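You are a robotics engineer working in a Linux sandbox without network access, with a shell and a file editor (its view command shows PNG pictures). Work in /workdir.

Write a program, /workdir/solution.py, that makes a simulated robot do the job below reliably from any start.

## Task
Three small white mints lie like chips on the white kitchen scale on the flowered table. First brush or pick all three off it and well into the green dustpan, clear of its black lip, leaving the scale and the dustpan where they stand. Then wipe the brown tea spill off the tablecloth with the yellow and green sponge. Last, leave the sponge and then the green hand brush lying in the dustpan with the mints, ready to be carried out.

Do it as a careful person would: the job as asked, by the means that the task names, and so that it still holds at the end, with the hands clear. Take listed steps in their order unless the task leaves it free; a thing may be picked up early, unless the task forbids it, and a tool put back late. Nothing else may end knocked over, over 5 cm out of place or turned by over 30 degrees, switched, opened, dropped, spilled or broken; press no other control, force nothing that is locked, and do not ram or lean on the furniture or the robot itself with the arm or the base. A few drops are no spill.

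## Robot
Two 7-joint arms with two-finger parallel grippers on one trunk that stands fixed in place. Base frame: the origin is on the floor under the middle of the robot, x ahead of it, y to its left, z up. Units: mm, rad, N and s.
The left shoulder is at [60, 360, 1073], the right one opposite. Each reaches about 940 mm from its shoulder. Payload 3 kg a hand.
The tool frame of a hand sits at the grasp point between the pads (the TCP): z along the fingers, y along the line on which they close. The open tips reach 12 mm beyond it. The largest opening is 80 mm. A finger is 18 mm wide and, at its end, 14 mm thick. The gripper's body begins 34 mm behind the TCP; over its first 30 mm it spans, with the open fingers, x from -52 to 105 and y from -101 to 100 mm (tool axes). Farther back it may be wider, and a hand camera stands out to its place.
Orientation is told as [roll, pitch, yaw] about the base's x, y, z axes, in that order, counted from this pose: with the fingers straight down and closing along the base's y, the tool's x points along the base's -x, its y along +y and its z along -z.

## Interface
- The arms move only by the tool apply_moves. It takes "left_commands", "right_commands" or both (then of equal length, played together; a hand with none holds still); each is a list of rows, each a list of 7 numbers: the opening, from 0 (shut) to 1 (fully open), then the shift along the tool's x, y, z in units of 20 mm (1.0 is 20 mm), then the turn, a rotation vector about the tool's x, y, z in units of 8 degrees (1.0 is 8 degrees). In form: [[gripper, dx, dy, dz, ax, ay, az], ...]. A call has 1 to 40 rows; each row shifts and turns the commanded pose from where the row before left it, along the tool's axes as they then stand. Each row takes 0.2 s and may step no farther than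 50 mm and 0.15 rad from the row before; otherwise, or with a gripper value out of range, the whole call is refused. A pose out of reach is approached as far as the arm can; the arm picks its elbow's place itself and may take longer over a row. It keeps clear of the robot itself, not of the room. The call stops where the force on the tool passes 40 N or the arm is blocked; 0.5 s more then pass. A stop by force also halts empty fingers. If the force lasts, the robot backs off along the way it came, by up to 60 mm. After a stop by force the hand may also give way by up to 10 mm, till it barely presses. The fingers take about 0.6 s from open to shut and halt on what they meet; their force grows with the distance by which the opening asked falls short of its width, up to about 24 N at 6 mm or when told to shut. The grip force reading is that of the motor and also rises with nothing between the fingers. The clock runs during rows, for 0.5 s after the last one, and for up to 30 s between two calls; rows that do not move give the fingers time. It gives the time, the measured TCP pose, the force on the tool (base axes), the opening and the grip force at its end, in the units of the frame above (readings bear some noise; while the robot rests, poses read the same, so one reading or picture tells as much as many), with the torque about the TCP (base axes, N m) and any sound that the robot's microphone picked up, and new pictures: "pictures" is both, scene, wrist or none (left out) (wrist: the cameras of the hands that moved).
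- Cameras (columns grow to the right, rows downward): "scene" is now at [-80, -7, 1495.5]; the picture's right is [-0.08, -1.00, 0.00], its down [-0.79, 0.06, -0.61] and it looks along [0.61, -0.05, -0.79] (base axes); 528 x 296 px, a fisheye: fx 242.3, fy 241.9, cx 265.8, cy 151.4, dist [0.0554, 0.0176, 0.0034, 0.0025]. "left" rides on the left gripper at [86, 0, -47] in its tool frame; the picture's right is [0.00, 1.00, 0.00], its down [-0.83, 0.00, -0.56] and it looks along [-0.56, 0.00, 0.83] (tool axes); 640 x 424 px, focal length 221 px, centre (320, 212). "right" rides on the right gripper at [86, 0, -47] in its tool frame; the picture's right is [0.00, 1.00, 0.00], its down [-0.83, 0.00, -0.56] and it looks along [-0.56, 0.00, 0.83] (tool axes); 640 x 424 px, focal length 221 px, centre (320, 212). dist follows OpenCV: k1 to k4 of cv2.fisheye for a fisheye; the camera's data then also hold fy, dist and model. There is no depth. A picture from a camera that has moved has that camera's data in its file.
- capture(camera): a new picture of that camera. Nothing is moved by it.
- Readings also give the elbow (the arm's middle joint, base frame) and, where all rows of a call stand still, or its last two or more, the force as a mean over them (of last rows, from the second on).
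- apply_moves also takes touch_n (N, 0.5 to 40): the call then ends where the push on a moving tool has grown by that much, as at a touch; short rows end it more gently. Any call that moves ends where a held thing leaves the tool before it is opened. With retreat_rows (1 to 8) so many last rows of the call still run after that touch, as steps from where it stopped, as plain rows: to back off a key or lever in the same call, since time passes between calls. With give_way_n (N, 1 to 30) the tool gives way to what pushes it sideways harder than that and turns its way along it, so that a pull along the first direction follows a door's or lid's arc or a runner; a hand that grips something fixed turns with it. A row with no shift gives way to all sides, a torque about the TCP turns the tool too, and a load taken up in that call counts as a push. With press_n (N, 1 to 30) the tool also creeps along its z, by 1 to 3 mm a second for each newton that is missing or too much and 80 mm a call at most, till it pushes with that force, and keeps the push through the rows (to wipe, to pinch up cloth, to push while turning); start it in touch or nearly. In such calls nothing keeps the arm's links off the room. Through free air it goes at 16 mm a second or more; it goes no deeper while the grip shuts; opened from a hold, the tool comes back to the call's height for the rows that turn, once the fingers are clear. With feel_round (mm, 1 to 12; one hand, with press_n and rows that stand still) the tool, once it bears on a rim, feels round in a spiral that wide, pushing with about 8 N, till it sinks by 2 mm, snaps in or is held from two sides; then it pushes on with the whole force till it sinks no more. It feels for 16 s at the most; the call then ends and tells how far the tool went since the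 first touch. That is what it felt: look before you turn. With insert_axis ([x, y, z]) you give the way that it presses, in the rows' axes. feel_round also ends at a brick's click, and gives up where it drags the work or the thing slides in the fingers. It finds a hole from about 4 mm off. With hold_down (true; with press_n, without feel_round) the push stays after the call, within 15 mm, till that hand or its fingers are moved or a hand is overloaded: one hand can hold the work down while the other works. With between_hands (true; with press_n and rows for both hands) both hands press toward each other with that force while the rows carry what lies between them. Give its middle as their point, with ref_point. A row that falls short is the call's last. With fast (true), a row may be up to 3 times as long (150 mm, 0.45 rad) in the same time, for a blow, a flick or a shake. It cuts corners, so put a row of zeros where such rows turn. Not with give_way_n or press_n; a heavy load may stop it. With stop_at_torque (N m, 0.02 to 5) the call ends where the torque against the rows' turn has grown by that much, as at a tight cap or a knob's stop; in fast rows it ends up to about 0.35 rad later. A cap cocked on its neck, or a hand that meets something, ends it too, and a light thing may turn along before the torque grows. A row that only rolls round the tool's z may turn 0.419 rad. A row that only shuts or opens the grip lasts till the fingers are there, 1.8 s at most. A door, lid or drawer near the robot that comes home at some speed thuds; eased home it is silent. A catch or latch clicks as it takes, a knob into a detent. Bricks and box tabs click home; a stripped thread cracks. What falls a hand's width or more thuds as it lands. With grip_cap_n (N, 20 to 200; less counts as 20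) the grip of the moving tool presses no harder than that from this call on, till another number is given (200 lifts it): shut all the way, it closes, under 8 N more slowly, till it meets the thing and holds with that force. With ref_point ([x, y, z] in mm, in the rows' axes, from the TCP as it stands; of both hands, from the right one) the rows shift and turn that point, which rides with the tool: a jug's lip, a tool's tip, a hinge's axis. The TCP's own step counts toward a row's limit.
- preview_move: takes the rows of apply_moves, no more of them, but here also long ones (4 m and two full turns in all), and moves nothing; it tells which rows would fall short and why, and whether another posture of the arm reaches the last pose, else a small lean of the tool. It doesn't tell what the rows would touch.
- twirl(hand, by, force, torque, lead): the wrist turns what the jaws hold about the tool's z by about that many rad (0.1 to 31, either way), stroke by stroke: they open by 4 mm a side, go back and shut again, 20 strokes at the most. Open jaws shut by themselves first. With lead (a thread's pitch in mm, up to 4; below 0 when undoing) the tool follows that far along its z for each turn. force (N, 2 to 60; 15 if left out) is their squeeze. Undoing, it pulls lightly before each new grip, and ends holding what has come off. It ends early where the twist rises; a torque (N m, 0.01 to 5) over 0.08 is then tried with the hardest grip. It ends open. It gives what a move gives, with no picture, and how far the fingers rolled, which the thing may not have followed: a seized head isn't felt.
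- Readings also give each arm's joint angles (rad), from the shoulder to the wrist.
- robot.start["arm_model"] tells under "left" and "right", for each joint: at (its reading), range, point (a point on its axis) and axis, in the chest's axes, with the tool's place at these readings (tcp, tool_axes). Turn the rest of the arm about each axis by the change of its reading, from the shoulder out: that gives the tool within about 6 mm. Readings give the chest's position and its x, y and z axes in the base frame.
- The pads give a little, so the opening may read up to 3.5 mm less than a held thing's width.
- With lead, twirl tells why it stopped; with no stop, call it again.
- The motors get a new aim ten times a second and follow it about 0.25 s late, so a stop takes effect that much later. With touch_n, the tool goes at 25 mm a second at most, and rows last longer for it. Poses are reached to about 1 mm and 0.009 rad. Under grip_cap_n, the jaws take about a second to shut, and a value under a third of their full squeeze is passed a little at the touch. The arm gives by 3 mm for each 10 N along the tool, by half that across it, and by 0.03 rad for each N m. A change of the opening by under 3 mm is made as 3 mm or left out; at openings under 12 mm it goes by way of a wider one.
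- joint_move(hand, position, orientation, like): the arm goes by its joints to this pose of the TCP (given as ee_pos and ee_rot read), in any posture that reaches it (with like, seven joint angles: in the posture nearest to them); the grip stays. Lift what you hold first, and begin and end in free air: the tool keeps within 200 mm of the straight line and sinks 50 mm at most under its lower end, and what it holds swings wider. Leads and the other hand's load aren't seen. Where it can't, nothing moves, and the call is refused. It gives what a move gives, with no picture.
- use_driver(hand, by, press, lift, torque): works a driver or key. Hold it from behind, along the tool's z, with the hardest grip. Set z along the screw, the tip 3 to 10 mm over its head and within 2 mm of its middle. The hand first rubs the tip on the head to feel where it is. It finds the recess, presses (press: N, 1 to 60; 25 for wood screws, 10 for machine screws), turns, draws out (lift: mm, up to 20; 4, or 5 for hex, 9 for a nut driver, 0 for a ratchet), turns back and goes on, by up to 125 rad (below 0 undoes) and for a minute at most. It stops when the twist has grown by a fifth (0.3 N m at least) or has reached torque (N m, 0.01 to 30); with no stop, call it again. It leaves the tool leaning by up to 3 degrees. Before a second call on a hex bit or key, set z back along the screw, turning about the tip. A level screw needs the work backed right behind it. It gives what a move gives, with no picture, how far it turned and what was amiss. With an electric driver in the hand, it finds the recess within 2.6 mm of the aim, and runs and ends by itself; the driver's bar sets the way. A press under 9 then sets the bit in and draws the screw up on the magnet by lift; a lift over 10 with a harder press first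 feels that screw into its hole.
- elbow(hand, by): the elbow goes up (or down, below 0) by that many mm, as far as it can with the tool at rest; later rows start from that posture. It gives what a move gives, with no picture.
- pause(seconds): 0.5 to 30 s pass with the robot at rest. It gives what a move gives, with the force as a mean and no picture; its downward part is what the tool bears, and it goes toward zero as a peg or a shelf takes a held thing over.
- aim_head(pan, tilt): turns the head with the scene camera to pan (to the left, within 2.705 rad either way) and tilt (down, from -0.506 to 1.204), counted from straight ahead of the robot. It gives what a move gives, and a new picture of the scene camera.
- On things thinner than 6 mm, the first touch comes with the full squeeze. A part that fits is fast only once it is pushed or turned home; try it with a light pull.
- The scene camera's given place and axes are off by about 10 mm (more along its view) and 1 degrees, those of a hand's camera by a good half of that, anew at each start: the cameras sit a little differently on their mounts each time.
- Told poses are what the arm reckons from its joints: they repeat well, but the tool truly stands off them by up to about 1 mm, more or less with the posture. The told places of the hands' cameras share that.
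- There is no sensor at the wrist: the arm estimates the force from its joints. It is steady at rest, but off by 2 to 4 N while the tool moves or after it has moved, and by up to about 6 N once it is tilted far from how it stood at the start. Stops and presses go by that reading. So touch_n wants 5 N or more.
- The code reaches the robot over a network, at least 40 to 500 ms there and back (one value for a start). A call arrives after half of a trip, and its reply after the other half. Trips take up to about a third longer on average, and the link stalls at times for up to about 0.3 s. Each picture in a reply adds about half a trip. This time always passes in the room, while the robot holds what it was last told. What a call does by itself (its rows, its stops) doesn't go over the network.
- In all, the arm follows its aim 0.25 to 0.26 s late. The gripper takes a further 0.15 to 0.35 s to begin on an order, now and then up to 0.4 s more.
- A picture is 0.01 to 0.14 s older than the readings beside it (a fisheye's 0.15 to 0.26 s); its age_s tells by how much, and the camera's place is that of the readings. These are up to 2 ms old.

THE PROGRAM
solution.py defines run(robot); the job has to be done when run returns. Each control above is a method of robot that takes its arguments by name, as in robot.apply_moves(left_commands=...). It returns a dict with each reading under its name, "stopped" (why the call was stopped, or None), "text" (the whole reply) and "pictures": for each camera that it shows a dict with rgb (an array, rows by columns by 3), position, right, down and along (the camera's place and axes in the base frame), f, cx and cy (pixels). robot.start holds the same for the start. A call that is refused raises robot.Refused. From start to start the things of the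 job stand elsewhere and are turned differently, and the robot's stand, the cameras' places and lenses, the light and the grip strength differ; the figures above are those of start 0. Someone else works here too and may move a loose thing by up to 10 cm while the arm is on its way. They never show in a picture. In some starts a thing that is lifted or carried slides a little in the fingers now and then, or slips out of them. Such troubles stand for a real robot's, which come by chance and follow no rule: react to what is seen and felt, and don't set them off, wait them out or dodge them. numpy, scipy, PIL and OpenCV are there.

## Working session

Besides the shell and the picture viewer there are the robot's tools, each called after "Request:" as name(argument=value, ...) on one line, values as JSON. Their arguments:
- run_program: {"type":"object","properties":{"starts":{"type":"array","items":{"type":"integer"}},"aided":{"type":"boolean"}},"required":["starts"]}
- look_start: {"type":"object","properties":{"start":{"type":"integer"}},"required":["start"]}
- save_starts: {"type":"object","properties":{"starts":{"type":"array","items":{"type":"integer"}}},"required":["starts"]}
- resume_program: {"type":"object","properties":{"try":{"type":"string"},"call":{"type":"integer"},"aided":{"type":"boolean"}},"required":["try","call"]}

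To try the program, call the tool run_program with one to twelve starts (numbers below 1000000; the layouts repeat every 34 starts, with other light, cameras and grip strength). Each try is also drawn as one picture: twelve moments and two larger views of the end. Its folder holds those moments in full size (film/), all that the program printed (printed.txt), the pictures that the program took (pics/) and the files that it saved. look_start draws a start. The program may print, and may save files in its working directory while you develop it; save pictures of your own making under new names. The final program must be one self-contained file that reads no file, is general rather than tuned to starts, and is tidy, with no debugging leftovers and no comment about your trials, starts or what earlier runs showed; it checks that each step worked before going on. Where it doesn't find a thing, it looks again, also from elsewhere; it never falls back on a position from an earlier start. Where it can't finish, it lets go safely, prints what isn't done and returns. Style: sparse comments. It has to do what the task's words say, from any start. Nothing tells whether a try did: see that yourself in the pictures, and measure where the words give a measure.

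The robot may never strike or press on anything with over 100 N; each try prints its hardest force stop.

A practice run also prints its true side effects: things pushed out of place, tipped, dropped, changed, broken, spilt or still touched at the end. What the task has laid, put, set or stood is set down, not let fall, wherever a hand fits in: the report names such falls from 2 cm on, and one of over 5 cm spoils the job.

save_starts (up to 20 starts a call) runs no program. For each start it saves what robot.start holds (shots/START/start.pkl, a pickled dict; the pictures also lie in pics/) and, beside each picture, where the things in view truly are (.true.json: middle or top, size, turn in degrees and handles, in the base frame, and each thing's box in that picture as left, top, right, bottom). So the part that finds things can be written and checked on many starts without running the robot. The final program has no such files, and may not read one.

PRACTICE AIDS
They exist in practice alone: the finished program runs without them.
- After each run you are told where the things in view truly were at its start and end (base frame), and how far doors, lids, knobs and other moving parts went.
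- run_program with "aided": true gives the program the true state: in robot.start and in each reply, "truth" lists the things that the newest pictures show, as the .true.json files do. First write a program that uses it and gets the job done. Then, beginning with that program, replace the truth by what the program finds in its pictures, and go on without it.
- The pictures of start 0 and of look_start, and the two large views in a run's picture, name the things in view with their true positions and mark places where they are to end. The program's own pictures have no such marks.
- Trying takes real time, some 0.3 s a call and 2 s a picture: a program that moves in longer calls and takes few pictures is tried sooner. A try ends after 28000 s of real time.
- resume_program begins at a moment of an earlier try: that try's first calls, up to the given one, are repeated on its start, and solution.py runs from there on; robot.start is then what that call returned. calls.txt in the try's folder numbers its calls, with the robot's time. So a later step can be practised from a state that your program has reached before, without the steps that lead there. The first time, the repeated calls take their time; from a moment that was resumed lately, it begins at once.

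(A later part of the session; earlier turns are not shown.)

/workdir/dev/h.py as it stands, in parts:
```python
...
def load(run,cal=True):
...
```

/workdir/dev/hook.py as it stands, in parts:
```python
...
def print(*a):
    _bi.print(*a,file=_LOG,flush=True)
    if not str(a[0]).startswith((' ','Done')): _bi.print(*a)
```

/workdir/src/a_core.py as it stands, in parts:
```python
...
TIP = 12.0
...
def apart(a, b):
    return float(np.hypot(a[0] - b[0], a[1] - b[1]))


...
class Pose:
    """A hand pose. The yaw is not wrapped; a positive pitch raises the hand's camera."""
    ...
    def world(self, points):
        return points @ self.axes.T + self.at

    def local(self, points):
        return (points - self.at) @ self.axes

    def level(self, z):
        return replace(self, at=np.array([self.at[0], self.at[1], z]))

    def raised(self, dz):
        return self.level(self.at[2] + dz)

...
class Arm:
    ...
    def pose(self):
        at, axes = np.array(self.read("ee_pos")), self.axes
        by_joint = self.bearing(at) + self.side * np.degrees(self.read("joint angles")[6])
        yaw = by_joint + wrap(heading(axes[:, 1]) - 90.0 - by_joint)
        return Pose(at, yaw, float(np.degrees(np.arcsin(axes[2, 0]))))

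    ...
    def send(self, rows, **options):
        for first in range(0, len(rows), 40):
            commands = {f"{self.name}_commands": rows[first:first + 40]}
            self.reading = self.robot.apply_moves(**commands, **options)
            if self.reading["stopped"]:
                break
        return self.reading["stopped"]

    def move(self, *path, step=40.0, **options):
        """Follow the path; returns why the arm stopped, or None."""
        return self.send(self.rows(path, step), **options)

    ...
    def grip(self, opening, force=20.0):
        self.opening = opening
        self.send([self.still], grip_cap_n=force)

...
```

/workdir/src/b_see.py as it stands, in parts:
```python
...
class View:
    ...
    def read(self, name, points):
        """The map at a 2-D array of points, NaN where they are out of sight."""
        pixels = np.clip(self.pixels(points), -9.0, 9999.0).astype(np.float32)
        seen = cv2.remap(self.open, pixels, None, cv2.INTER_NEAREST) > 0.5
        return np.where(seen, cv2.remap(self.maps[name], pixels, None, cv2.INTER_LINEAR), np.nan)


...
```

Request:
run_program(starts=[11,35,41,68,69,70,71,72,73,74,75,77], aided=true)

```text
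start 11: the program ran to its end; ended at 422 s after 206 calls; force stops 0; side effects: sponge was laid on the spill, not wiped over it; picture: runs/016_start11/film.png
truly, at the start (base frame, mm): mint middle [537.0, -103.0, 771.0], turned 87.0 degrees; dustpan middle [600.0, 242.0, 782.0], turned 90.0 degrees; mint middle [621.0, -217.0, 771.0], turned 173.0 degrees; mint middle [616.0, -154.0, 771.0], turned 28.0 degrees; sponge middle [543.0, 4.0, 766.0]; hand brush middle [800.0, 110.0, 789.0], turned 90.0 degrees; kitchen scale middle [620.0, -160.0, 759.0], turned 90.0 degrees; kitchen scale tare button middle [706.0, -105.0, 769.0], slid to -0.0 (shut 0.0, open 2.0)
truly, at the end (base frame, mm): mint middle [584.0, -182.0, 771.0], turned 95.0 degrees; dustpan middle [600.0, 242.0, 782.0], turned 90.0 degrees; mint middle [611.0, -130.0, 771.0], turned -146.0 degrees; mint middle [614.0, -155.0, 771.0], turned 30.0 degrees; sponge middle [543.0, 4.0, 766.0]; hand brush middle [800.0, 110.0, 789.0], turned 90.0 degrees; kitchen scale middle [620.0, -160.0, 759.0], turned 90.0 degrees; kitchen scale tare button middle [706.0, -105.0, 769.0], slid to -0.0 (shut 0.0, open 2.0); single paper bucket middle [903.0, -141.0, 824.0], turned 101.0 degrees; plastic bag middle [834.0, -365.0, 760.0]; paper bucket middle [798.0, -550.0, 840.0], turned 90.0 degrees; paper bucket middle [798.0, -550.0, 832.0], turned 30.0 degrees; paper bucket middle [798.0, -550.0, 824.0], turned 105.0 degrees; packing sleeve middle [798.0, -550.0, 845.0]
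truly, parts that move: kitchen scale tare button slides from 0 (shut) to 2 (open) mm: -0 at the start, -0 to -0 on the way, -0 at the end

start 35: the program ran to its end; ended at 565 s after 304 calls; force stops 0; side effects: sponge was laid on the spill, not wiped over it; picture: runs/016_start35/film.png
truly, at the start (base frame, mm): mint middle [506.0, -288.0, 771.0], turned -46.0 degrees; dustpan middle [550.0, 192.0, 782.0], turned 90.0 degrees; mint middle [481.0, -175.0, 771.0], turned -128.0 degrees; mint middle [553.0, -135.0, 771.0], turned 148.0 degrees; sponge middle [491.0, -46.0, 766.0]; hand brush middle [750.0, 60.0, 789.0], turned 90.0 degrees; kitchen scale middle [570.0, -210.0, 759.0], turned 90.0 degrees; marker pen middle [800.0, 240.0, 759.0], turned 102.0 degrees; tied handle middle [772.0, 465.0, 836.0]; kitchen scale tare button middle [656.0, -155.0, 769.0], slid to -0.0 (shut 0.0, open 2.0); finished bucket middle [770.0, 465.0, 825.0], turned 160.0 degrees
truly, at the end (base frame, mm): mint middle [513.0, -260.0, 771.0], turned -45.0 degrees; dustpan middle [550.0, 192.0, 782.0], turned 90.0 degrees; mint middle [480.0, -175.0, 771.0], turned -129.0 degrees; mint middle [555.0, -133.0, 771.0], turned 148.0 degrees; sponge middle [491.0, -46.0, 766.0]; hand brush middle [750.0, 60.0, 789.0], turned 90.0 degrees; kitchen scale middle [570.0, -209.0, 759.0], turned 90.0 degrees; kitchen scale tare button middle [656.0, -155.0, 769.0], slid to -0.0 (shut 0.0, open 2.0); single paper bucket middle [853.0, -191.0, 824.0], turned 101.0 degrees; plastic bag middle [784.0, -415.0, 760.0]; paper bucket middle [748.0, -600.0, 840.0], turned 90.0 degrees; paper bucket middle [748.0, -600.0, 832.0], turned 30.0 degrees; paper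 bucket middle [748.0, -600.0, 824.0], turned 105.0 degrees; packing sleeve middle [748.0, -600.0, 845.0]
truly, parts that move: kitchen scale tare button slides from 0 (shut) to 2 (open) mm: -0 at the start, -0 to -0 on the way, -0 at the end

start 41: the program ran to its end; ended at 606 s after 308 calls; force stops 0; side effects: sponge was laid on the spill, not wiped over it; picture: runs/016_start41/film.png
truly, at the start (base frame, mm): mint middle [545.0, -282.0, 771.0], turned 114.0 degrees; dustpan middle [550.0, 142.0, 782.0], turned 90.0 degrees; mint middle [482.0, -228.0, 771.0], turned -99.0 degrees; mint middle [625.0, -227.0, 771.0], turned 123.0 degrees; sponge middle [470.0, -80.0, 766.0]; hand brush middle [750.0, 9.0, 789.0], turned 90.0 degrees; kitchen scale middle [570.0, -260.0, 759.0], turned 90.0 degrees; kitchen scale tare button middle [656.0, -205.0, 769.0], slid to -0.0 (shut 0.0, open 2.0); single paper bucket middle [853.0, -242.0, 824.0], turned 100.0 degrees; plastic bag middle [784.0, -466.0, 760.0]; paper bucket middle [748.0, -650.0, 840.0], turned 90.0 degrees; paper bucket middle [748.0, -650.0, 832.0], turned 30.0 degrees; paper bucket middle [748.0, -650.0, 824.0], turned 105.0 degrees; packing sleeve middle [748.0, -650.0, 845.0]; marker pen middle [800.0, 190.0, 759.0], turned 102.0 degrees
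truly, at the end (base frame, mm): mint middle [540.0, -275.0, 771.0], turned 109.0 degrees; dustpan middle [550.0, 142.0, 782.0], turned 90.0 degrees; mint middle [485.0, -228.0, 771.0], turned -102.0 degrees; mint middle [627.0, -228.0, 771.0], turned 124.0 degrees; sponge middle [470.0, -80.0, 766.0]; hand brush middle [750.0, 9.0, 789.0], turned 90.0 degrees; kitchen scale middle [573.0, -262.0, 759.0], turned 91.0 degrees; kitchen scale tare button middle [658.0, -205.0, 769.0], slid to -0.0 (shut 0.0, open 2.0); single paper bucket middle [853.0, -242.0, 824.0], turned 100.0 degrees; plastic bag middle [784.0, -466.0, 760.0]; paper bucket middle [748.0, -650.0, 840.0], turned 90.0 degrees; paper bucket middle [748.0, -650.0, 832.0], turned 30.0 degrees; paper bucket middle [748.0, -650.0, 824.0], turned 105.0 degrees; packing sleeve middle [748.0, -650.0, 845.0]
truly, parts that move: kitchen scale tare button slides from 0 (shut) to 2 (open) mm: -0 at the start, -0 to -0 on the way, -0 at the end

start 68: the program ran to its end; ended at 573 s after 303 calls; force stops 0; side effects: sponge was laid on the spill, not wiped over it; picture: runs/016_start68/film.png
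truly, at the start (base frame, mm): mint middle [644.0, -202.0, 771.0], turned 49.0 degrees; dustpan middle [600.0, 142.0, 782.0], turned 90.0 degrees; mint middle [654.0, -320.0, 771.0], turned -12.0 degrees; mint middle [530.0, -259.0, 771.0], turned -151.0 degrees; sponge middle [520.0, -80.0, 766.0]; hand brush middle [800.0, 10.0, 789.0], turned 90.0 degrees; kitchen scale middle [620.0, -260.0, 759.0], turned 90.0 degrees; kitchen scale tare button middle [706.0, -205.0, 769.0], slid to -0.0 (shut 0.0, open 2.0); single paper bucket middle [903.0, -241.0, 824.0], turned 101.0 degrees; plastic bag middle [834.0, -465.0, 760.0]; paper bucket middle [798.0, -650.0, 840.0], turned 90.0 degrees; marker pen middle [850.0, 190.0, 759.0], turned 102.0 degrees; paper bucket middle [798.0, -650.0, 832.0], turned 30.0 degrees; paper bucket middle [798.0, -650.0, 824.0], turned 105.0 degrees; packing sleeve middle [798.0, -650.0, 845.0]
truly, at the end (base frame, mm): mint middle [562.0, -313.0, 771.0], turned 4.0 degrees; dustpan middle [600.0, 142.0, 782.0], turned 90.0 degrees; mint middle [551.0, -319.0, 771.0], turned -3.0 degrees; mint middle [535.0, -259.0, 771.0], turned -151.0 degrees; sponge middle [520.0, -80.0, 766.0]; hand brush middle [800.0, 10.0, 789.0], turned 90.0 degrees; kitchen scale middle [627.0, -263.0, 759.0], turned 90.0 degrees; kitchen scale tare button middle [713.0, -208.0, 769.0], slid to -0.0 (shut 0.0, open 2.0); single paper bucket middle [903.0, -241.0, 824.0], turned 101.0 degrees; plastic bag middle [834.0, -465.0, 760.0]; paper bucket middle [798.0, -650.0, 840.0], turned 90.0 degrees; paper bucket middle [798.0, -650.0, 832.0], turned 30.0 degrees; paper bucket middle [798.0, -650.0, 824.0], turned 105.0 degrees; packing sleeve middle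 [798.0, -650.0, 845.0]
truly, parts that move: kitchen scale tare button slides from 0 (shut) to 2 (open) mm: -0 at the start, -0 to -0 on the way, -0 at the end

start 69: the program ran to its end; ended at 559 s after 292 calls; force stops 0; side effects: sponge was laid on the spill, not wiped over it; picture: runs/016_start69/film.png
truly, at the start (base frame, mm): mint middle [506.0, -288.0, 771.0], turned -46.0 degrees; dustpan middle [550.0, 192.0, 782.0], turned 90.0 degrees; mint middle [481.0, -175.0, 771.0], turned -128.0 degrees; mint middle [553.0, -135.0, 771.0], turned 148.0 degrees; sponge middle [491.0, -46.0, 766.0]; hand brush middle [750.0, 60.0, 789.0], turned 90.0 degrees; kitchen scale middle [570.0, -210.0, 759.0], turned 90.0 degrees; kitchen scale tare button middle [656.0, -155.0, 769.0], slid to -0.0 (shut 0.0, open 2.0); single paper bucket middle [853.0, -191.0, 824.0], turned 101.0 degrees; plastic bag middle [784.0, -415.0, 760.0]; paper bucket middle [748.0, -600.0, 840.0], turned 90.0 degrees; paper bucket middle [748.0, -600.0, 832.0], turned 30.0 degrees; paper bucket middle [748.0, -600.0, 824.0], turned 105.0 degrees; packing sleeve middle [748.0, -600.0, 845.0]; marker pen middle [800.0, 240.0, 759.0], turned 102.0 degrees
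truly, at the end (base frame, mm): mint middle [583.0, -168.0, 771.0], turned -14.0 degrees; dustpan middle [550.0, 192.0, 782.0], turned 90.0 degrees; mint middle [502.0, -168.0, 771.0], turned -115.0 degrees; mint middle [595.0, -151.0, 771.0], turned 179.0 degrees; sponge middle [491.0, -46.0, 766.0]; hand brush middle [750.0, 60.0, 789.0], turned 90.0 degrees; kitchen scale middle [573.0, -212.0, 759.0], turned 90.0 degrees; kitchen scale tare button middle [658.0, -156.0, 769.0], slid to -0.0 (shut 0.0, open 2.0); single paper bucket middle [853.0, -191.0, 824.0], turned 101.0 degrees; plastic bag middle [784.0, -415.0, 760.0]; paper bucket middle [748.0, -600.0, 840.0], turned 90.0 degrees; paper bucket middle [748.0, -600.0, 832.0], turned 30.0 degrees; paper bucket middle [748.0, -600.0, 824.0], turned 105.0 degrees; packing sleeve middle [748.0, -600.0, 845.0]
truly, parts that move: kitchen scale tare button slides from 0 (shut) to 2 (open) mm: -0 at the start, -0 to -0 on the way, -0 at the end

start 70: the program ran to its end; ended at 661 s after 302 calls; force stops 0; side effects: sponge was laid on the spill, not wiped over it; picture: runs/016_start70/film.png
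truly, at the start (base frame, mm): mint middle [477.0, -151.0, 771.0], turned 64.0 degrees; dustpan middle [550.0, 242.0, 782.0], turned 90.0 degrees; mint middle [555.0, -230.0, 771.0], turned -167.0 degrees; mint middle [605.0, -172.0, 771.0], turned 28.0 degrees; sponge middle [506.0, 13.0, 766.0]; hand brush middle [750.0, 109.0, 789.0], turned 90.0 degrees; kitchen scale middle [570.0, -160.0, 759.0], turned 90.0 degrees; kitchen scale tare button middle [656.0, -105.0, 769.0], slid to -0.0 (shut 0.0, open 2.0); single paper bucket middle [853.0, -142.0, 824.0], turned 100.0 degrees; plastic bag middle [784.0, -366.0, 760.0]; marker pen middle [800.0, 290.0, 759.0], turned 102.0 degrees; paper bucket middle [748.0, -550.0, 840.0], turned 90.0 degrees; paper bucket middle [748.0, -550.0, 832.0], turned 30.0 degrees; paper bucket middle [748.0, -550.0, 824.0], turned 105.0 degrees; packing sleeve middle [748.0, -550.0, 845.0]; tied handle middle [772.0, 514.0, 836.0]
truly, at the end (base frame, mm): mint middle [555.0, -144.0, 771.0], turned 85.0 degrees; dustpan middle [550.0, 242.0, 782.0], turned 90.0 degrees; mint middle [589.0, -183.0, 771.0], turned -165.0 degrees; mint middle [606.0, -172.0, 771.0], turned 22.0 degrees; sponge middle [506.0, 13.0, 766.0]; hand brush middle [750.0, 109.0, 789.0], turned 90.0 degrees; kitchen scale middle [572.0, -160.0, 759.0], turned 91.0 degrees; kitchen scale tare button middle [657.0, -104.0, 769.0], slid to -0.0 (shut 0.0, open 2.0); single paper bucket middle [853.0, -142.0, 824.0], turned 100.0 degrees; plastic bag middle [784.0, -366.0, 760.0]; paper bucket middle [748.0, -550.0, 840.0], turned 90.0 degrees; paper bucket middle [748.0, -550.0, 832.0], turned 30.0 degrees; paper bucket middle [748.0, -550.0, 824.0],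 turned 105.0 degrees; packing sleeve middle [748.0, -550.0, 845.0]
truly, parts that move: kitchen scale tare button slides from 0 (shut) to 2 (open) mm: -0 at the start, -0 to -0 on the way, -0 at the end

start 71: the program ran to its end; ended at 569 s after 305 calls; force stops 0; side effects: sponge was laid on the spill, not wiped over it; picture: runs/016_start71/film.png
truly, at the start (base frame, mm): mint middle [627.0, -146.0, 771.0], turned 141.0 degrees; dustpan middle [550.0, 192.0, 782.0], turned 90.0 degrees; mint middle [477.0, -187.0, 771.0], turned -30.0 degrees; mint middle [623.0, -216.0, 771.0], turned -126.0 degrees; sponge middle [515.0, -39.0, 766.0]; hand brush middle [750.0, 59.0, 789.0], turned 90.0 degrees; kitchen scale middle [570.0, -210.0, 759.0], turned 90.0 degrees; tied handle middle [772.0, 464.0, 836.0]; kitchen scale tare button middle [656.0, -155.0, 769.0], slid to -0.0 (shut 0.0, open 2.0); marker pen middle [800.0, 240.0, 759.0], turned 102.0 degrees; finished bucket middle [770.0, 465.0, 825.0], turned 160.0 degrees; single paper bucket middle [853.0, -192.0, 824.0], turned 100.0 degrees
truly, at the end (base frame, mm): mint middle [628.0, -146.0, 771.0], turned 141.0 degrees; dustpan middle [550.0, 192.0, 782.0], turned 90.0 degrees; mint middle [483.0, -190.0, 771.0], turned -31.0 degrees; mint middle [541.0, -200.0, 771.0], turned -95.0 degrees; sponge middle [515.0, -39.0, 766.0]; hand brush middle [750.0, 59.0, 789.0], turned 90.0 degrees; kitchen scale middle [572.0, -210.0, 759.0], turned 90.0 degrees; kitchen scale tare button middle [659.0, -156.0, 769.0], slid to -0.0 (shut 0.0, open 2.0); single paper bucket middle [853.0, -192.0, 824.0], turned 100.0 degrees; plastic bag middle [784.0, -416.0, 760.0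]; paper bucket middle [748.0, -600.0, 840.0], turned 90.0 degrees; paper bucket middle [748.0, -600.0, 832.0], turned 30.0 degrees; paper bucket middle [748.0, -600.0, 824.0], turned 105.0 degrees; packing sleeve middle [748.0, -600.0, 845.0]
truly, parts that move: kitchen scale tare button slides from 0 (shut) to 2 (open) mm: -0 at the start, -0 to -0 on the way, -0 at the end

start 72: the program ran to its end; ended at 611 s after 305 calls; force stops 0; side effects: sponge was laid on the spill, not wiped over it; picture: runs/016_start72/film.png
truly, at the start (base frame, mm): mint middle [556.0, -315.0, 771.0], turned -61.0 degrees; dustpan middle [600.0, 142.0, 782.0], turned 90.0 degrees; mint middle [659.0, -314.0, 771.0], turned 175.0 degrees; mint middle [561.0, -221.0, 771.0], turned 136.0 degrees; sponge middle [488.0, -100.0, 766.0]; hand brush middle [780.0, 111.0, 789.0], turned 94.0 degrees; kitchen scale middle [620.0, -260.0, 759.0], turned 90.0 degrees; kitchen scale tare button middle [706.0, -205.0, 769.0], slid to -0.0 (shut 0.0, open 2.0); single paper bucket middle [903.0, -242.0, 824.0], turned 100.0 degrees; tied handle middle [822.0, 414.0, 836.0]; plastic bag middle [834.0, -466.0, 760.0]; marker pen middle [850.0, 190.0, 759.0], turned 102.0 degrees; paper bucket middle [798.0, -650.0, 840.0], turned 90.0 degrees
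truly, at the end (base frame, mm): mint middle [634.0, -304.0, 771.0], turned -58.0 degrees; dustpan middle [600.0, 142.0, 782.0], turned 90.0 degrees; mint middle [660.0, -317.0, 771.0], turned 176.0 degrees; mint middle [572.0, -226.0, 771.0], turned 135.0 degrees; sponge middle [488.0, -100.0, 766.0]; hand brush middle [780.0, 111.0, 789.0], turned 94.0 degrees; kitchen scale middle [624.0, -261.0, 759.0], turned 90.0 degrees; kitchen scale tare button middle [710.0, -206.0, 769.0], slid to -0.0 (shut 0.0, open 2.0); single paper bucket middle [903.0, -242.0, 824.0], turned 100.0 degrees; plastic bag middle [834.0, -466.0, 760.0]; paper bucket middle [798.0, -650.0, 840.0], turned 90.0 degrees; paper bucket middle [798.0, -650.0, 824.0], turned 105.0 degrees; packing sleeve middle [798.0, -650.0, 845.0]
truly, parts that move: kitchen scale tare button slides from 0 (shut) to 2 (open) mm: -0 at the start, -0 to -0 on the way, -0 at the end

start 73: the program ran to its end; ended at 648 s after 308 calls; force stops 0; side effects: sponge was laid on the spill, not wiped over it; picture: runs/016_start73/film.png
truly, at the start (base frame, mm): mint middle [439.0, -146.0, 771.0], turned -56.0 degrees; dustpan middle [500.0, 192.0, 782.0], turned 90.0 degrees; mint middle [569.0, -243.0, 771.0], turned 2.0 degrees; mint middle [523.0, -246.0, 771.0], turned -166.0 degrees; sponge middle [455.0, -52.0, 766.0]; hand brush middle [678.0, 130.0, 789.0], turned -87.0 degrees; kitchen scale middle [520.0, -210.0, 759.0], turned 90.0 degrees; marker pen middle [750.0, 240.0, 759.0], turned 102.0 degrees; paper bucket middle [698.0, -600.0, 840.0], turned 90.0 degrees; kitchen scale tare button middle [606.0, -155.0, 769.0], slid to -0.0 (shut 0.0, open 2.0); paper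 bucket middle [698.0, -600.0, 832.0], turned 30.0 degrees; single paper bucket middle [803.0, -191.0, 824.0], turned 101.0 degrees; paper bucket middle [698.0, -600.0, 824.0], turned 105.0 degrees; packing sleeve middle [698.0, -600.0, 845.0]; plastic bag middle [734.0, -415.0, 760.0]; tied handle middle [722.0, 465.0, 836.0]
truly, at the end (base frame, mm): mint middle [442.0, -147.0, 771.0], turned -80.0 degrees; dustpan middle [500.0, 192.0, 782.0], turned 90.0 degrees; mint middle [492.0, -259.0, 771.0], turned 1.0 degrees; mint middle [510.0, -205.0, 771.0], turned -131.0 degrees; sponge middle [455.0, -52.0, 766.0]; hand brush middle [678.0, 130.0, 789.0], turned -87.0 degrees; kitchen scale middle [525.0, -214.0, 759.0], turned 90.0 degrees; kitchen scale tare button middle [611.0, -159.0, 769.0], slid to -0.0 (shut 0.0, open 2.0); single paper bucket middle [803.0, -191.0, 824.0], turned 101.0 degrees; plastic bag middle [734.0, -415.0, 760.0]; paper bucket middle [698.0, -600.0, 840.0], turned 90.0 degrees; paper bucket middle [698.0, -600.0, 832.0], turned 30.0 degrees; paper bucket middle [698.0, -600.0, 824.0], turned 105.0 degrees; packing sleeve middle [698.0, -600.0, 845.0]; tied handle middle [722.0, 465.0, 836.0]
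truly, parts that move: kitchen scale tare button slides from 0 (shut) to 2 (open) mm: -0 at the start, -0 to -0 on the way, -0 at the end

start 74: the program ran to its end; ended at 603 s after 305 calls; force stops 0; side effects: sponge was laid on the spill, not wiped over it; picture: runs/016_start74/film.png
truly, at the start (base frame, mm): mint middle [485.0, -336.0, 771.0], turned -83.0 degrees; dustpan middle [550.0, 142.0, 782.0], turned 90.0 degrees; mint middle [625.0, -182.0, 771.0], turned -56.0 degrees; mint middle [489.0, -241.0, 771.0], turned -119.0 degrees; sponge middle [458.0, -106.0, 766.0]; hand brush middle [727.0, 54.0, 789.0], turned 84.0 degrees; kitchen scale middle [570.0, -260.0, 759.0], turned 90.0 degrees; kitchen scale tare button middle [656.0, -205.0, 769.0], slid to -0.0 (shut 0.0, open 2.0); single paper bucket middle [853.0, -242.0, 824.0], turned 100.0 degrees; marker pen middle [800.0, 190.0, 759.0], turned 102.0 degrees; plastic bag middle [784.0, -466.0, 760.0]; tied handle middle [772.0, 414.0, 836.0]; finished bucket middle [770.0, 415.0, 825.0], turned 160.0 degrees; paper bucket middle [748.0, -650.0, 840.0], turned 90.0 degrees; paper bucket middle [748.0, -650.0, 832.0], turned 30.0 degrees; paper bucket middle [748.0, -650.0, 824.0], turned 105.0 degrees
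truly, at the end (base frame, mm): mint middle [487.0, -336.0, 771.0], turned -83.0 degrees; dustpan middle [550.0, 142.0, 782.0], turned 90.0 degrees; mint middle [628.0, -184.0, 771.0], turned -57.0 degrees; mint middle [567.0, -243.0, 771.0], turned -117.0 degrees; sponge middle [458.0, -106.0, 766.0]; hand brush middle [727.0, 54.0, 789.0], turned 84.0 degrees; kitchen scale middle [573.0, -262.0, 759.0], turned 90.0 degrees; kitchen scale tare button middle [660.0, -208.0, 769.0], slid to -0.0 (shut 0.0, open 2.0); single paper bucket middle [853.0, -242.0, 824.0], turned 100.0 degrees; plastic bag middle [784.0, -466.0, 760.0]; paper bucket middle [748.0, -650.0, 840.0], turned 90.0 degrees; paper bucket middle [748.0, -650.0, 832.0], turned 30.0 degrees; paper bucket middle [748.0, -650.0, 824.0], turned 105.0 degrees; packing sleeve middle [748.0, -650.0, 845.0]
truly, parts that move: kitchen scale tare button slides from 0 (shut) to 2 (open) mm: -0 at the start, -0 to -0 on the way, -0 at the end

start 75: the program ran to its end; ended at 574 s after 302 calls; force stops 0; side effects: sponge was laid on the spill, not wiped over it; picture: runs/016_start75/film.png
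truly, at the start (base frame, mm): mint middle [545.0, -282.0, 771.0], turned 114.0 degrees; dustpan middle [550.0, 142.0, 782.0], turned 90.0 degrees; mint middle [482.0, -228.0, 771.0], turned -99.0 degrees; mint middle [625.0, -227.0, 771.0], turned 123.0 degrees; sponge middle [470.0, -80.0, 766.0]; hand brush middle [750.0, 9.0, 789.0], turned 90.0 degrees; marker pen middle [800.0, 190.0, 759.0], turned 102.0 degrees; tied handle middle [772.0, 414.0, 836.0]; kitchen scale middle [570.0, -260.0, 759.0], turned 90.0 degrees; finished bucket middle [770.0, 415.0, 825.0], turned 160.0 degrees; kitchen scale tare button middle [656.0, -205.0, 769.0], slid to -0.0 (shut 0.0, open 2.0); single paper bucket middle [853.0, -242.0, 824.0], turned 100.0 degrees; long loose string middle [926.0, 106.0, 766.0]; long loose string middle [938.0, 124.0, 762.0]; long loose string middle [941.0, 240.0, 759.0]
truly, at the end (base frame, mm): mint middle [522.0, -308.0, 771.0], turned -170.0 degrees; dustpan middle [550.0, 142.0, 782.0], turned 90.0 degrees; mint middle [489.0, -256.0, 771.0], turned -116.0 degrees; mint middle [627.0, -227.0, 771.0], turned 123.0 degrees; sponge middle [470.0, -80.0, 766.0]; hand brush middle [750.0, 9.0, 789.0], turned 90.0 degrees; kitchen scale middle [573.0, -261.0, 759.0], turned 91.0 degrees; kitchen scale tare button middle [659.0, -205.0, 769.0], slid to -0.0 (shut 0.0, open 2.0); single paper bucket middle [853.0, -242.0, 824.0], turned 100.0 degrees; plastic bag middle [784.0, -466.0, 760.0]; paper bucket middle [748.0, -650.0, 840.0], turned 90.0 degrees; paper bucket middle [748.0, -650.0, 832.0], turned 30.0 degrees; paper bucket middle [748.0, -650.0, 824.0], turned 105.0 degrees; packing sleeve middle [748.0, -650.0, 845.0]
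truly, parts that move: kitchen scale tare button slides from 0 (shut) to 2 (open) mm: -0 at the start, -0 to -0 on the way, -0 at the end

start 77: the program ran to its end; ended at 605 s after 311 calls; force stops 0; side effects: sponge was laid on the spill, not wiped over it; picture: runs/016_start77/film.png
truly, at the start (base frame, mm): mint middle [606.0, -193.0, 771.0], turned 121.0 degrees; dustpan middle [600.0, 142.0, 782.0], turned 90.0 degrees; mint middle [678.0, -237.0, 771.0], turned 122.0 degrees; mint middle [539.0, -245.0, 771.0], turned -158.0 degrees; sponge middle [521.0, -106.0, 766.0]; hand brush middle [800.0, 10.0, 789.0], turned 90.0 degrees; kitchen scale middle [620.0, -260.0, 759.0], turned 90.0 degrees; kitchen scale tare button middle [706.0, -205.0, 769.0], slid to -0.0 (shut 0.0, open 2.0); marker pen middle [850.0, 190.0, 759.0], turned 102.0 degrees; tied handle middle [822.0, 415.0, 836.0]
truly, at the end (base frame, mm): mint middle [608.0, -198.0, 771.0], turned 120.0 degrees; dustpan middle [600.0, 142.0, 782.0], turned 90.0 degrees; mint middle [679.0, -237.0, 771.0], turned 123.0 degrees; mint middle [557.0, -298.0, 771.0], turned -174.0 degrees; sponge middle [521.0, -106.0, 766.0]; hand brush middle [800.0, 10.0, 789.0], turned 90.0 degrees; kitchen scale middle [622.0, -261.0, 759.0], turned 91.0 degrees; kitchen scale tare button middle [707.0, -204.0, 769.0], slid to -0.0 (shut 0.0, open 2.0); single paper bucket middle [903.0, -241.0, 824.0], turned 101.0 degrees; plastic bag middle [834.0, -465.0, 760.0]; paper bucket middle [798.0, -650.0, 840.0], turned 90.0 degrees; paper bucket middle [798.0, -650.0, 832.0], turned 30.0 degrees; paper bucket middle [798.0, -650.0, 824.0], turned 105.0 degrees; packing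 sleeve middle [798.0, -650.0, 845.0]
truly, parts that move: kitchen scale tare button slides from 0 (shut) to 2 (open) mm: -0 at the start, -0 to -0 on the way, -0 at the end
```

```bash
cd /workdir; python - <<'E'
import glob,re,collections,numpy as np
st=collections.defaultdict(list); rel=collections.defaultdict(list)
for f in sorted(glob.glob('runs/016*/exp.txt')):
    L=open(f).read().splitlines(); s=''
    for l in L:
        w=l.split(); key=(w[2],w[4]); m=re.search(r'SLIP leg (\d) t ([\d.]+)',l)
        st[key].append(float(m.group(2)) if m else None); s+=(' '+m.group(1) if m else ' .')+('!' if 'STOP' in l else '')
        r=re.search(r'\(\[(.*?)\], (\d+)\)',l)
        if r: rel[key].append([float(x) for x in r.group(1).split(',')]+[min(int(r.group(2)),180-int(r.group(2)))])
    print(f[9:16],s, w[10])
for k in sorted(st):
    t=[x for x in st[k] if x]; print(k,len(t),'/',len(st[k]),sorted(t), np.round(np.mean(rel[k],0),1) if rel[k] else None,np.round(np.max(rel[k],0),1) if rel[k] else None)
E
head -12 runs/016_start35/exp.txt
```

```text
start11  . . . . . 2 . . . . . . . . 3 16.6
start35  . . . . 2 . . . 3 . . . . . . . . . . . . . 20.7
start41  . . . . . . . . . . . . . . . . . . . . 3 . 20.8
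start68  . . . . . 1 . . . . . . . . . . . . . . . 3 21.0
start69  . 0 . . . 3 . . . . . . . 2 . . . . . . 0 . 19.5
start70  . . 3 . . . . . . . . . . . . . . . . 0 . . 17.2
start71  . 0 . . . . . . . . . . . . . . . . . . . . 21.7
start72  . . . . . . . 0 . . . . . . . . . . . . . . 18.2
start73  . . . 3 . . . . . . . . . . . . . . . . . . 17.5
start74  . . . 0 . . . . . . . . . . . . . . . . . . 16.4
start75  . . . . . . . . . . . 2 . . . . . . . 1 . . 16.3
start77  . . . . . . . . . . . . . . . . . . . . . . 18.7
('-0.3', '12.0') 3 / 46 [3.6, 12.7, 13.2] [0.1 0.1 9.7 1.2] [ 2.   1.2 12.5 14. ]
('-0.3', '24.0') 0 / 47 [] [-0.1  0.   9.9  1.2] [ 1.7  0.9 13.5 18. ]
('0.7', '12.0') 1 / 35 [8.8] [ 0.2  0.  10.5  1. ] [ 4.6  1.4 13.3 13. ]
('0.7', '24.0') 6 / 47 [2.2, 2.9, 3.4, 3.9, 5.0, 7.5] [ 0.3  0.  10.1  1.4] [ 5.2  1.  12.3 17. ]
('1.7', '12.0') 4 / 35 [6.5, 8.5, 8.7, 11.2] [ 0.   0.  11.4  0.3] [ 1.4  1.2 13.4  2. ]
('1.7', '24.0') 5 / 47 [2.3, 9.4, 9.5, 9.8, 10.1] [ 0.1 -0.  11.6  0.6] [ 1.2  0.9 19.8  6. ]
0 d -0.3 step 24.0 z 779.8 gap 10.8 gf 19.8  [10.5, 10.5, 10.5, 10.5] ([-0.4, 0.6, 8.8], 0) ok
1 d 0.7 step 24.0 z 781.5 gap 10.5 gf 18.2  [10.5, 10.5, 10.5, 10.5] ([-0.4, 0.1, 10.0], 0) ok
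2 d 1.7 step 24.0 z 781.7 gap 10.5 gf 18.8  [10.5, 10.5, 10.5, 10.5] ([0.2, 0.7, 10.9], 0) ok
3 d -0.3 step 12.0 z 780.1 gap 10.8 gf 19.0  [10.8, 10.8, 10.8, 10.8] ([-0.5, 0.4, 10.8], 0) ok
4 d 0.7 step 12.0 z 781.0 gap 10.8 gf 17.4  [10.8, 10.8, 5.6] None SLIP leg 2 t 8.8 stopped in row 5 (right hand): the held thing left the tool; the comma
5 d 1.7 step 12.0 z 781.8 gap 10.8 gf 17.6  [10.8, 10.1, 10.1, 10.1] ([-0.6, 0.1, 12.6], 0) ok
6 d -0.3 step 24.0 z 780.2 gap 10.8 gf 18.9  [10.8, 10.8, 10.8, 10.8] ([0.2, 0.3, 9.1], 0) ok
7 d 0.7 step 24.0 z 781.3 gap 10.8 gf 17.7  [10.8, 10.8, 10.8, 10.8] ([0.9, 0.1, 10.2], 0) ok
8 d 1.7 step 24.0 z 782.1 gap 10.8 gf 17.5  [10.8, 10.5, 10.5, 0.0] None SLIP leg 3 t 9.5 stopped in row 8 (right hand): the held thing left the tool; the comma
9 d -0.3 step 12.0 z 779.8 gap 10.8 gf 19.7  [10.8, 10.8, 10.8, 10.8] ([0.5, 0.1, 9.3], 0) ok
10 d 0.7 step 12.0 z 780.5 gap 10.8 gf 20.7  [10.8, 10.8, 10.5, 10.5] ([0.7, -0.4, 13.0], 3) ok
11 d 1.7 step 12.0 z 781.9 gap 10.5 gf 17.8  [10.5, 10.5, 10.1, 10.1] ([0.4, -0.1, 13.4], 0) ok
```

```bash
cd /workdir; ls runs/016_start35/pics | head -8; ls runs/016_start35/pics | wc -l; python - <<'E'
import cv2,glob,numpy as np
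F=sorted(glob.glob('/workdir/runs/016_start35/pics/*right.png'))
print(len(F))
ims=[cv2.imread(f)[290:400,265:375] for f in F[:40]]
ims=[i for i in ims if i[45:65,10:30].mean()<70][:16]
while len(ims)%8: ims.append(ims[0]*0)
M=np.vstack([np.hstack(ims[k:k+8]) for k in range(0,len(ims),8)])
cv2.imwrite('/workdir/dev/m.png',cv2.resize(M,None,fx=1.6,fy=1.6,interpolation=cv2.INTER_CUBIC))
E
```

```text
000_left.json
000_left.png
000_right.json
000_right.png
000_scene.json
000_scene.png
003_right.json
003_right.png
92
44
```

View /workdir/dev/m.png

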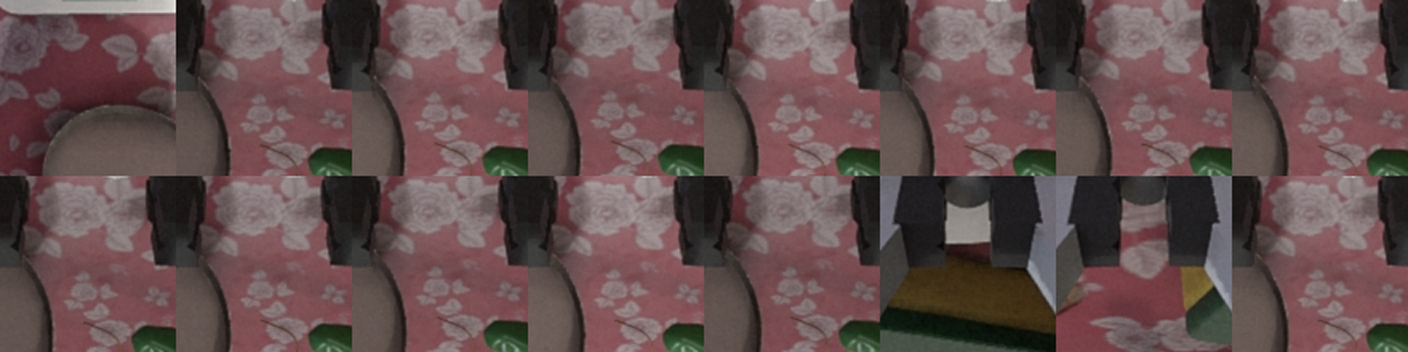

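```bash
cd /workdir; python - <<'E'
import cv2,glob,numpy as np,json
ims=[]
for s in (35,69):
  F=sorted(glob.glob(f'/workdir/runs/016_start{s}/pics/*right.png'))[1:]
  for f in F:
    j=json.load(open(f[:-3]+'json'))
    pos=j.get('position') or j.get('pos')
    if pos[2]<860: ims.append(cv2.imread(f)[258:322,290:354])
ims=ims[:32]
while len(ims)%8: ims.append(ims[0]*0)
M=np.vstack([np.hstack(ims[k:k+8]) for k in range(0,len(ims),8)])
M=(255*(M/255.)**0.6).astype(np.uint8)
cv2.imwrite('/workdir/dev/m.png',cv2.resize(M,None,fx=2.7,fy=2.7,interpolation=cv2.INTER_CUBIC))
E
```

```text
(no output)
```

View /workdir/dev/m.png

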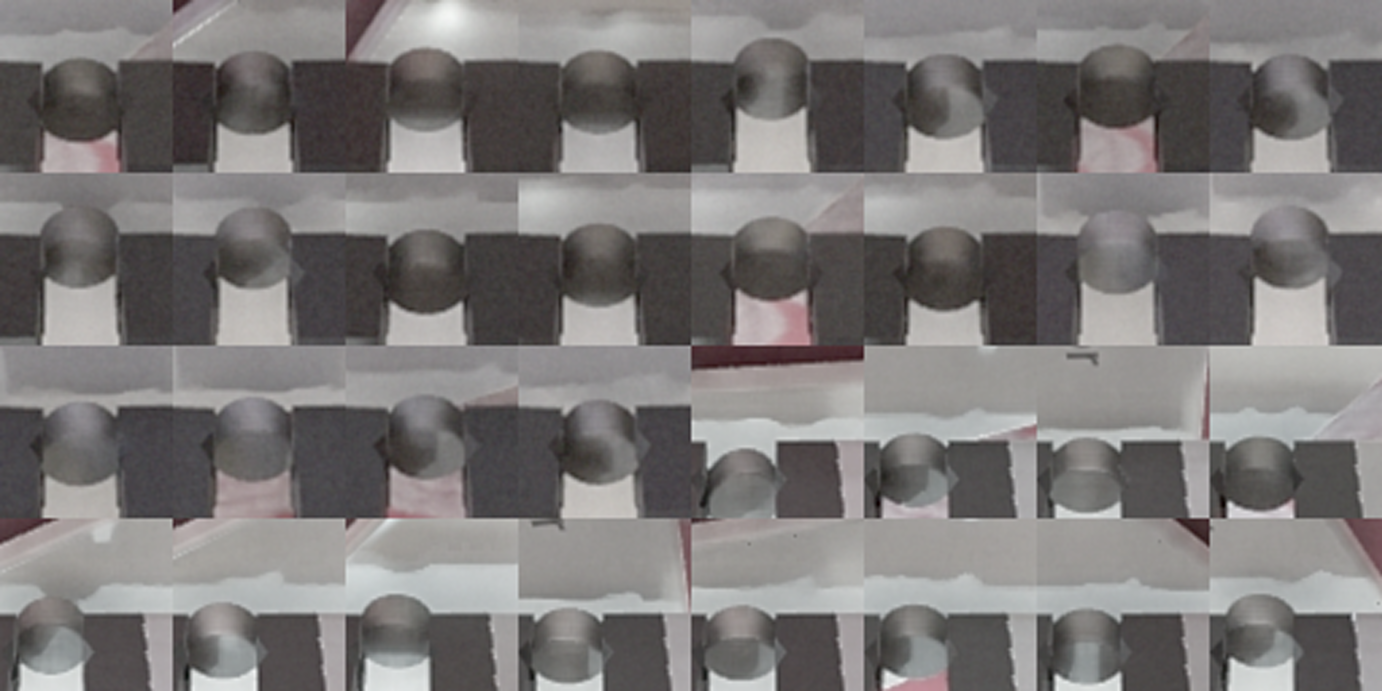

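```bash
cd /workdir; cat > dev/exp_slip.py <<'E'

def run(robot):
    import pickle
    arm=Arm(robot,'right'); left=Arm(robot,'left')
    left.move(Pose(np.array([350.,500,1080]),0.))
    D=[]
    def truth():
        return robot.capture(camera='right')['truth']
    def crop():
        r=robot.capture(camera='right'); p=r['pictures']['right']; cx,cy=int(p['cx']),int(p['cy'])
        return dict(img=p['rgb'][cy+30:cy+125,cx-45:cx+45].copy(),gap=arm.gap,gf=arm.read('grip_force'),t=arm.reading['time'],rel=[(arm.pose.local(np.array(t['centre'])),t.get('tilt')) for t in r['truth'] if t['name']=='mint'])
    arm.move(Pose(np.array([560.,-220,950]),0.,20.))
    T=truth(); S=np.array([t for t in T if t['name']=='kitchen scale'][0]['centre'])
    rng=np.random.default_rng(int(abs(robot.start['left_ee_pos'][0])*10))
    def mints(T): return [np.array(t['centre']) for t in T if t['name']=='mint' and abs(t['centre'][2]-771)<1.5 and abs(t['centre'][0]-S[0])<104 and abs(t['centre'][1]-S[1])<80]
    M=mints(T)
    for cyc in range(18):
        M=[m for m in M if all(o is m or apart(m,o)>42 for o in M) and apart(m,S+(86,55,0))>45]
        if not M: break
        m=M[rng.integers(len(M))]
        cap=[20.,30.,200.][cyc%3]; pitch,along=[(0,0),(0,4),(25,-5)][(cyc//3)%3]
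        yaw=float(rng.uniform(20,90))
        tips = Pose(np.zeros(3), yaw, pitch).world(np.array([(x, 0.0, TIP) for x in (along, -9.0, 9.0)]))
        g=Pose(np.array([m[0],m[1],768.])-np.r_[tips[0, :2], tips[:, 2].min()],yaw,pitch)
        arm.opening=36.
        arm.move(g.raised(40),g.raised(12)); arm.move(g,step=1.5,touch_n=6.)
        z0=arm.pose.at[2]-g.at[2]; g=arm.pose
        arm.grip(0.,cap)
        if arm.gap>14: arm.grip(0.,cap)
        d=dict(cap=cap,pitch=pitch,along=along,z0=z0,ph=[('grip',crop())])
        for ph in ['lift','trans']+list(rng.permutation(['still','yaw','vert','trans2'])):
            p=arm.pose; c=Pose(np.array([S[0]-30,S[1]-np.sign(g.at[1]-S[1])*40,g.at[2]+10]),p.yaw,pitch)
            if ph=='lift': s=arm.move(g.raised(10))
            elif ph=='trans': s=arm.move(c,step=24.)
            elif ph=='trans2': s=arm.move(replace(p,at=p.at+(0,np.sign(S[1]-p.at[1])*100,0)),p,step=24.)
            elif ph=='still': s=arm.send([arm.still]*13)
            elif ph=='yaw': s=arm.move(replace(p,yaw=p.yaw+34),p)
            elif ph=='vert': s=arm.move(p.raised(20),p,p.raised(20),p,step=24.)
            if s or arm.gap<2.5:
                d['slip']=ph; break
            d['ph'].append((ph,crop()))
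        else: arm.move(arm.pose.level(g.at[2]+10),g.raised(10),step=24.); arm.move(g.raised(2),step=2.)
        arm.grip(30.); arm.move(arm.pose.raised(40),Pose(np.array([S[0]+20,S[1],900]),30.,10.))
        D.append(d); pickle.dump(D,open('exp.pkl','wb'))
        M=mints(truth())
E
cat src/a_core.py dev/exp_slip.py > solution.py
```

```text
(no output)
```

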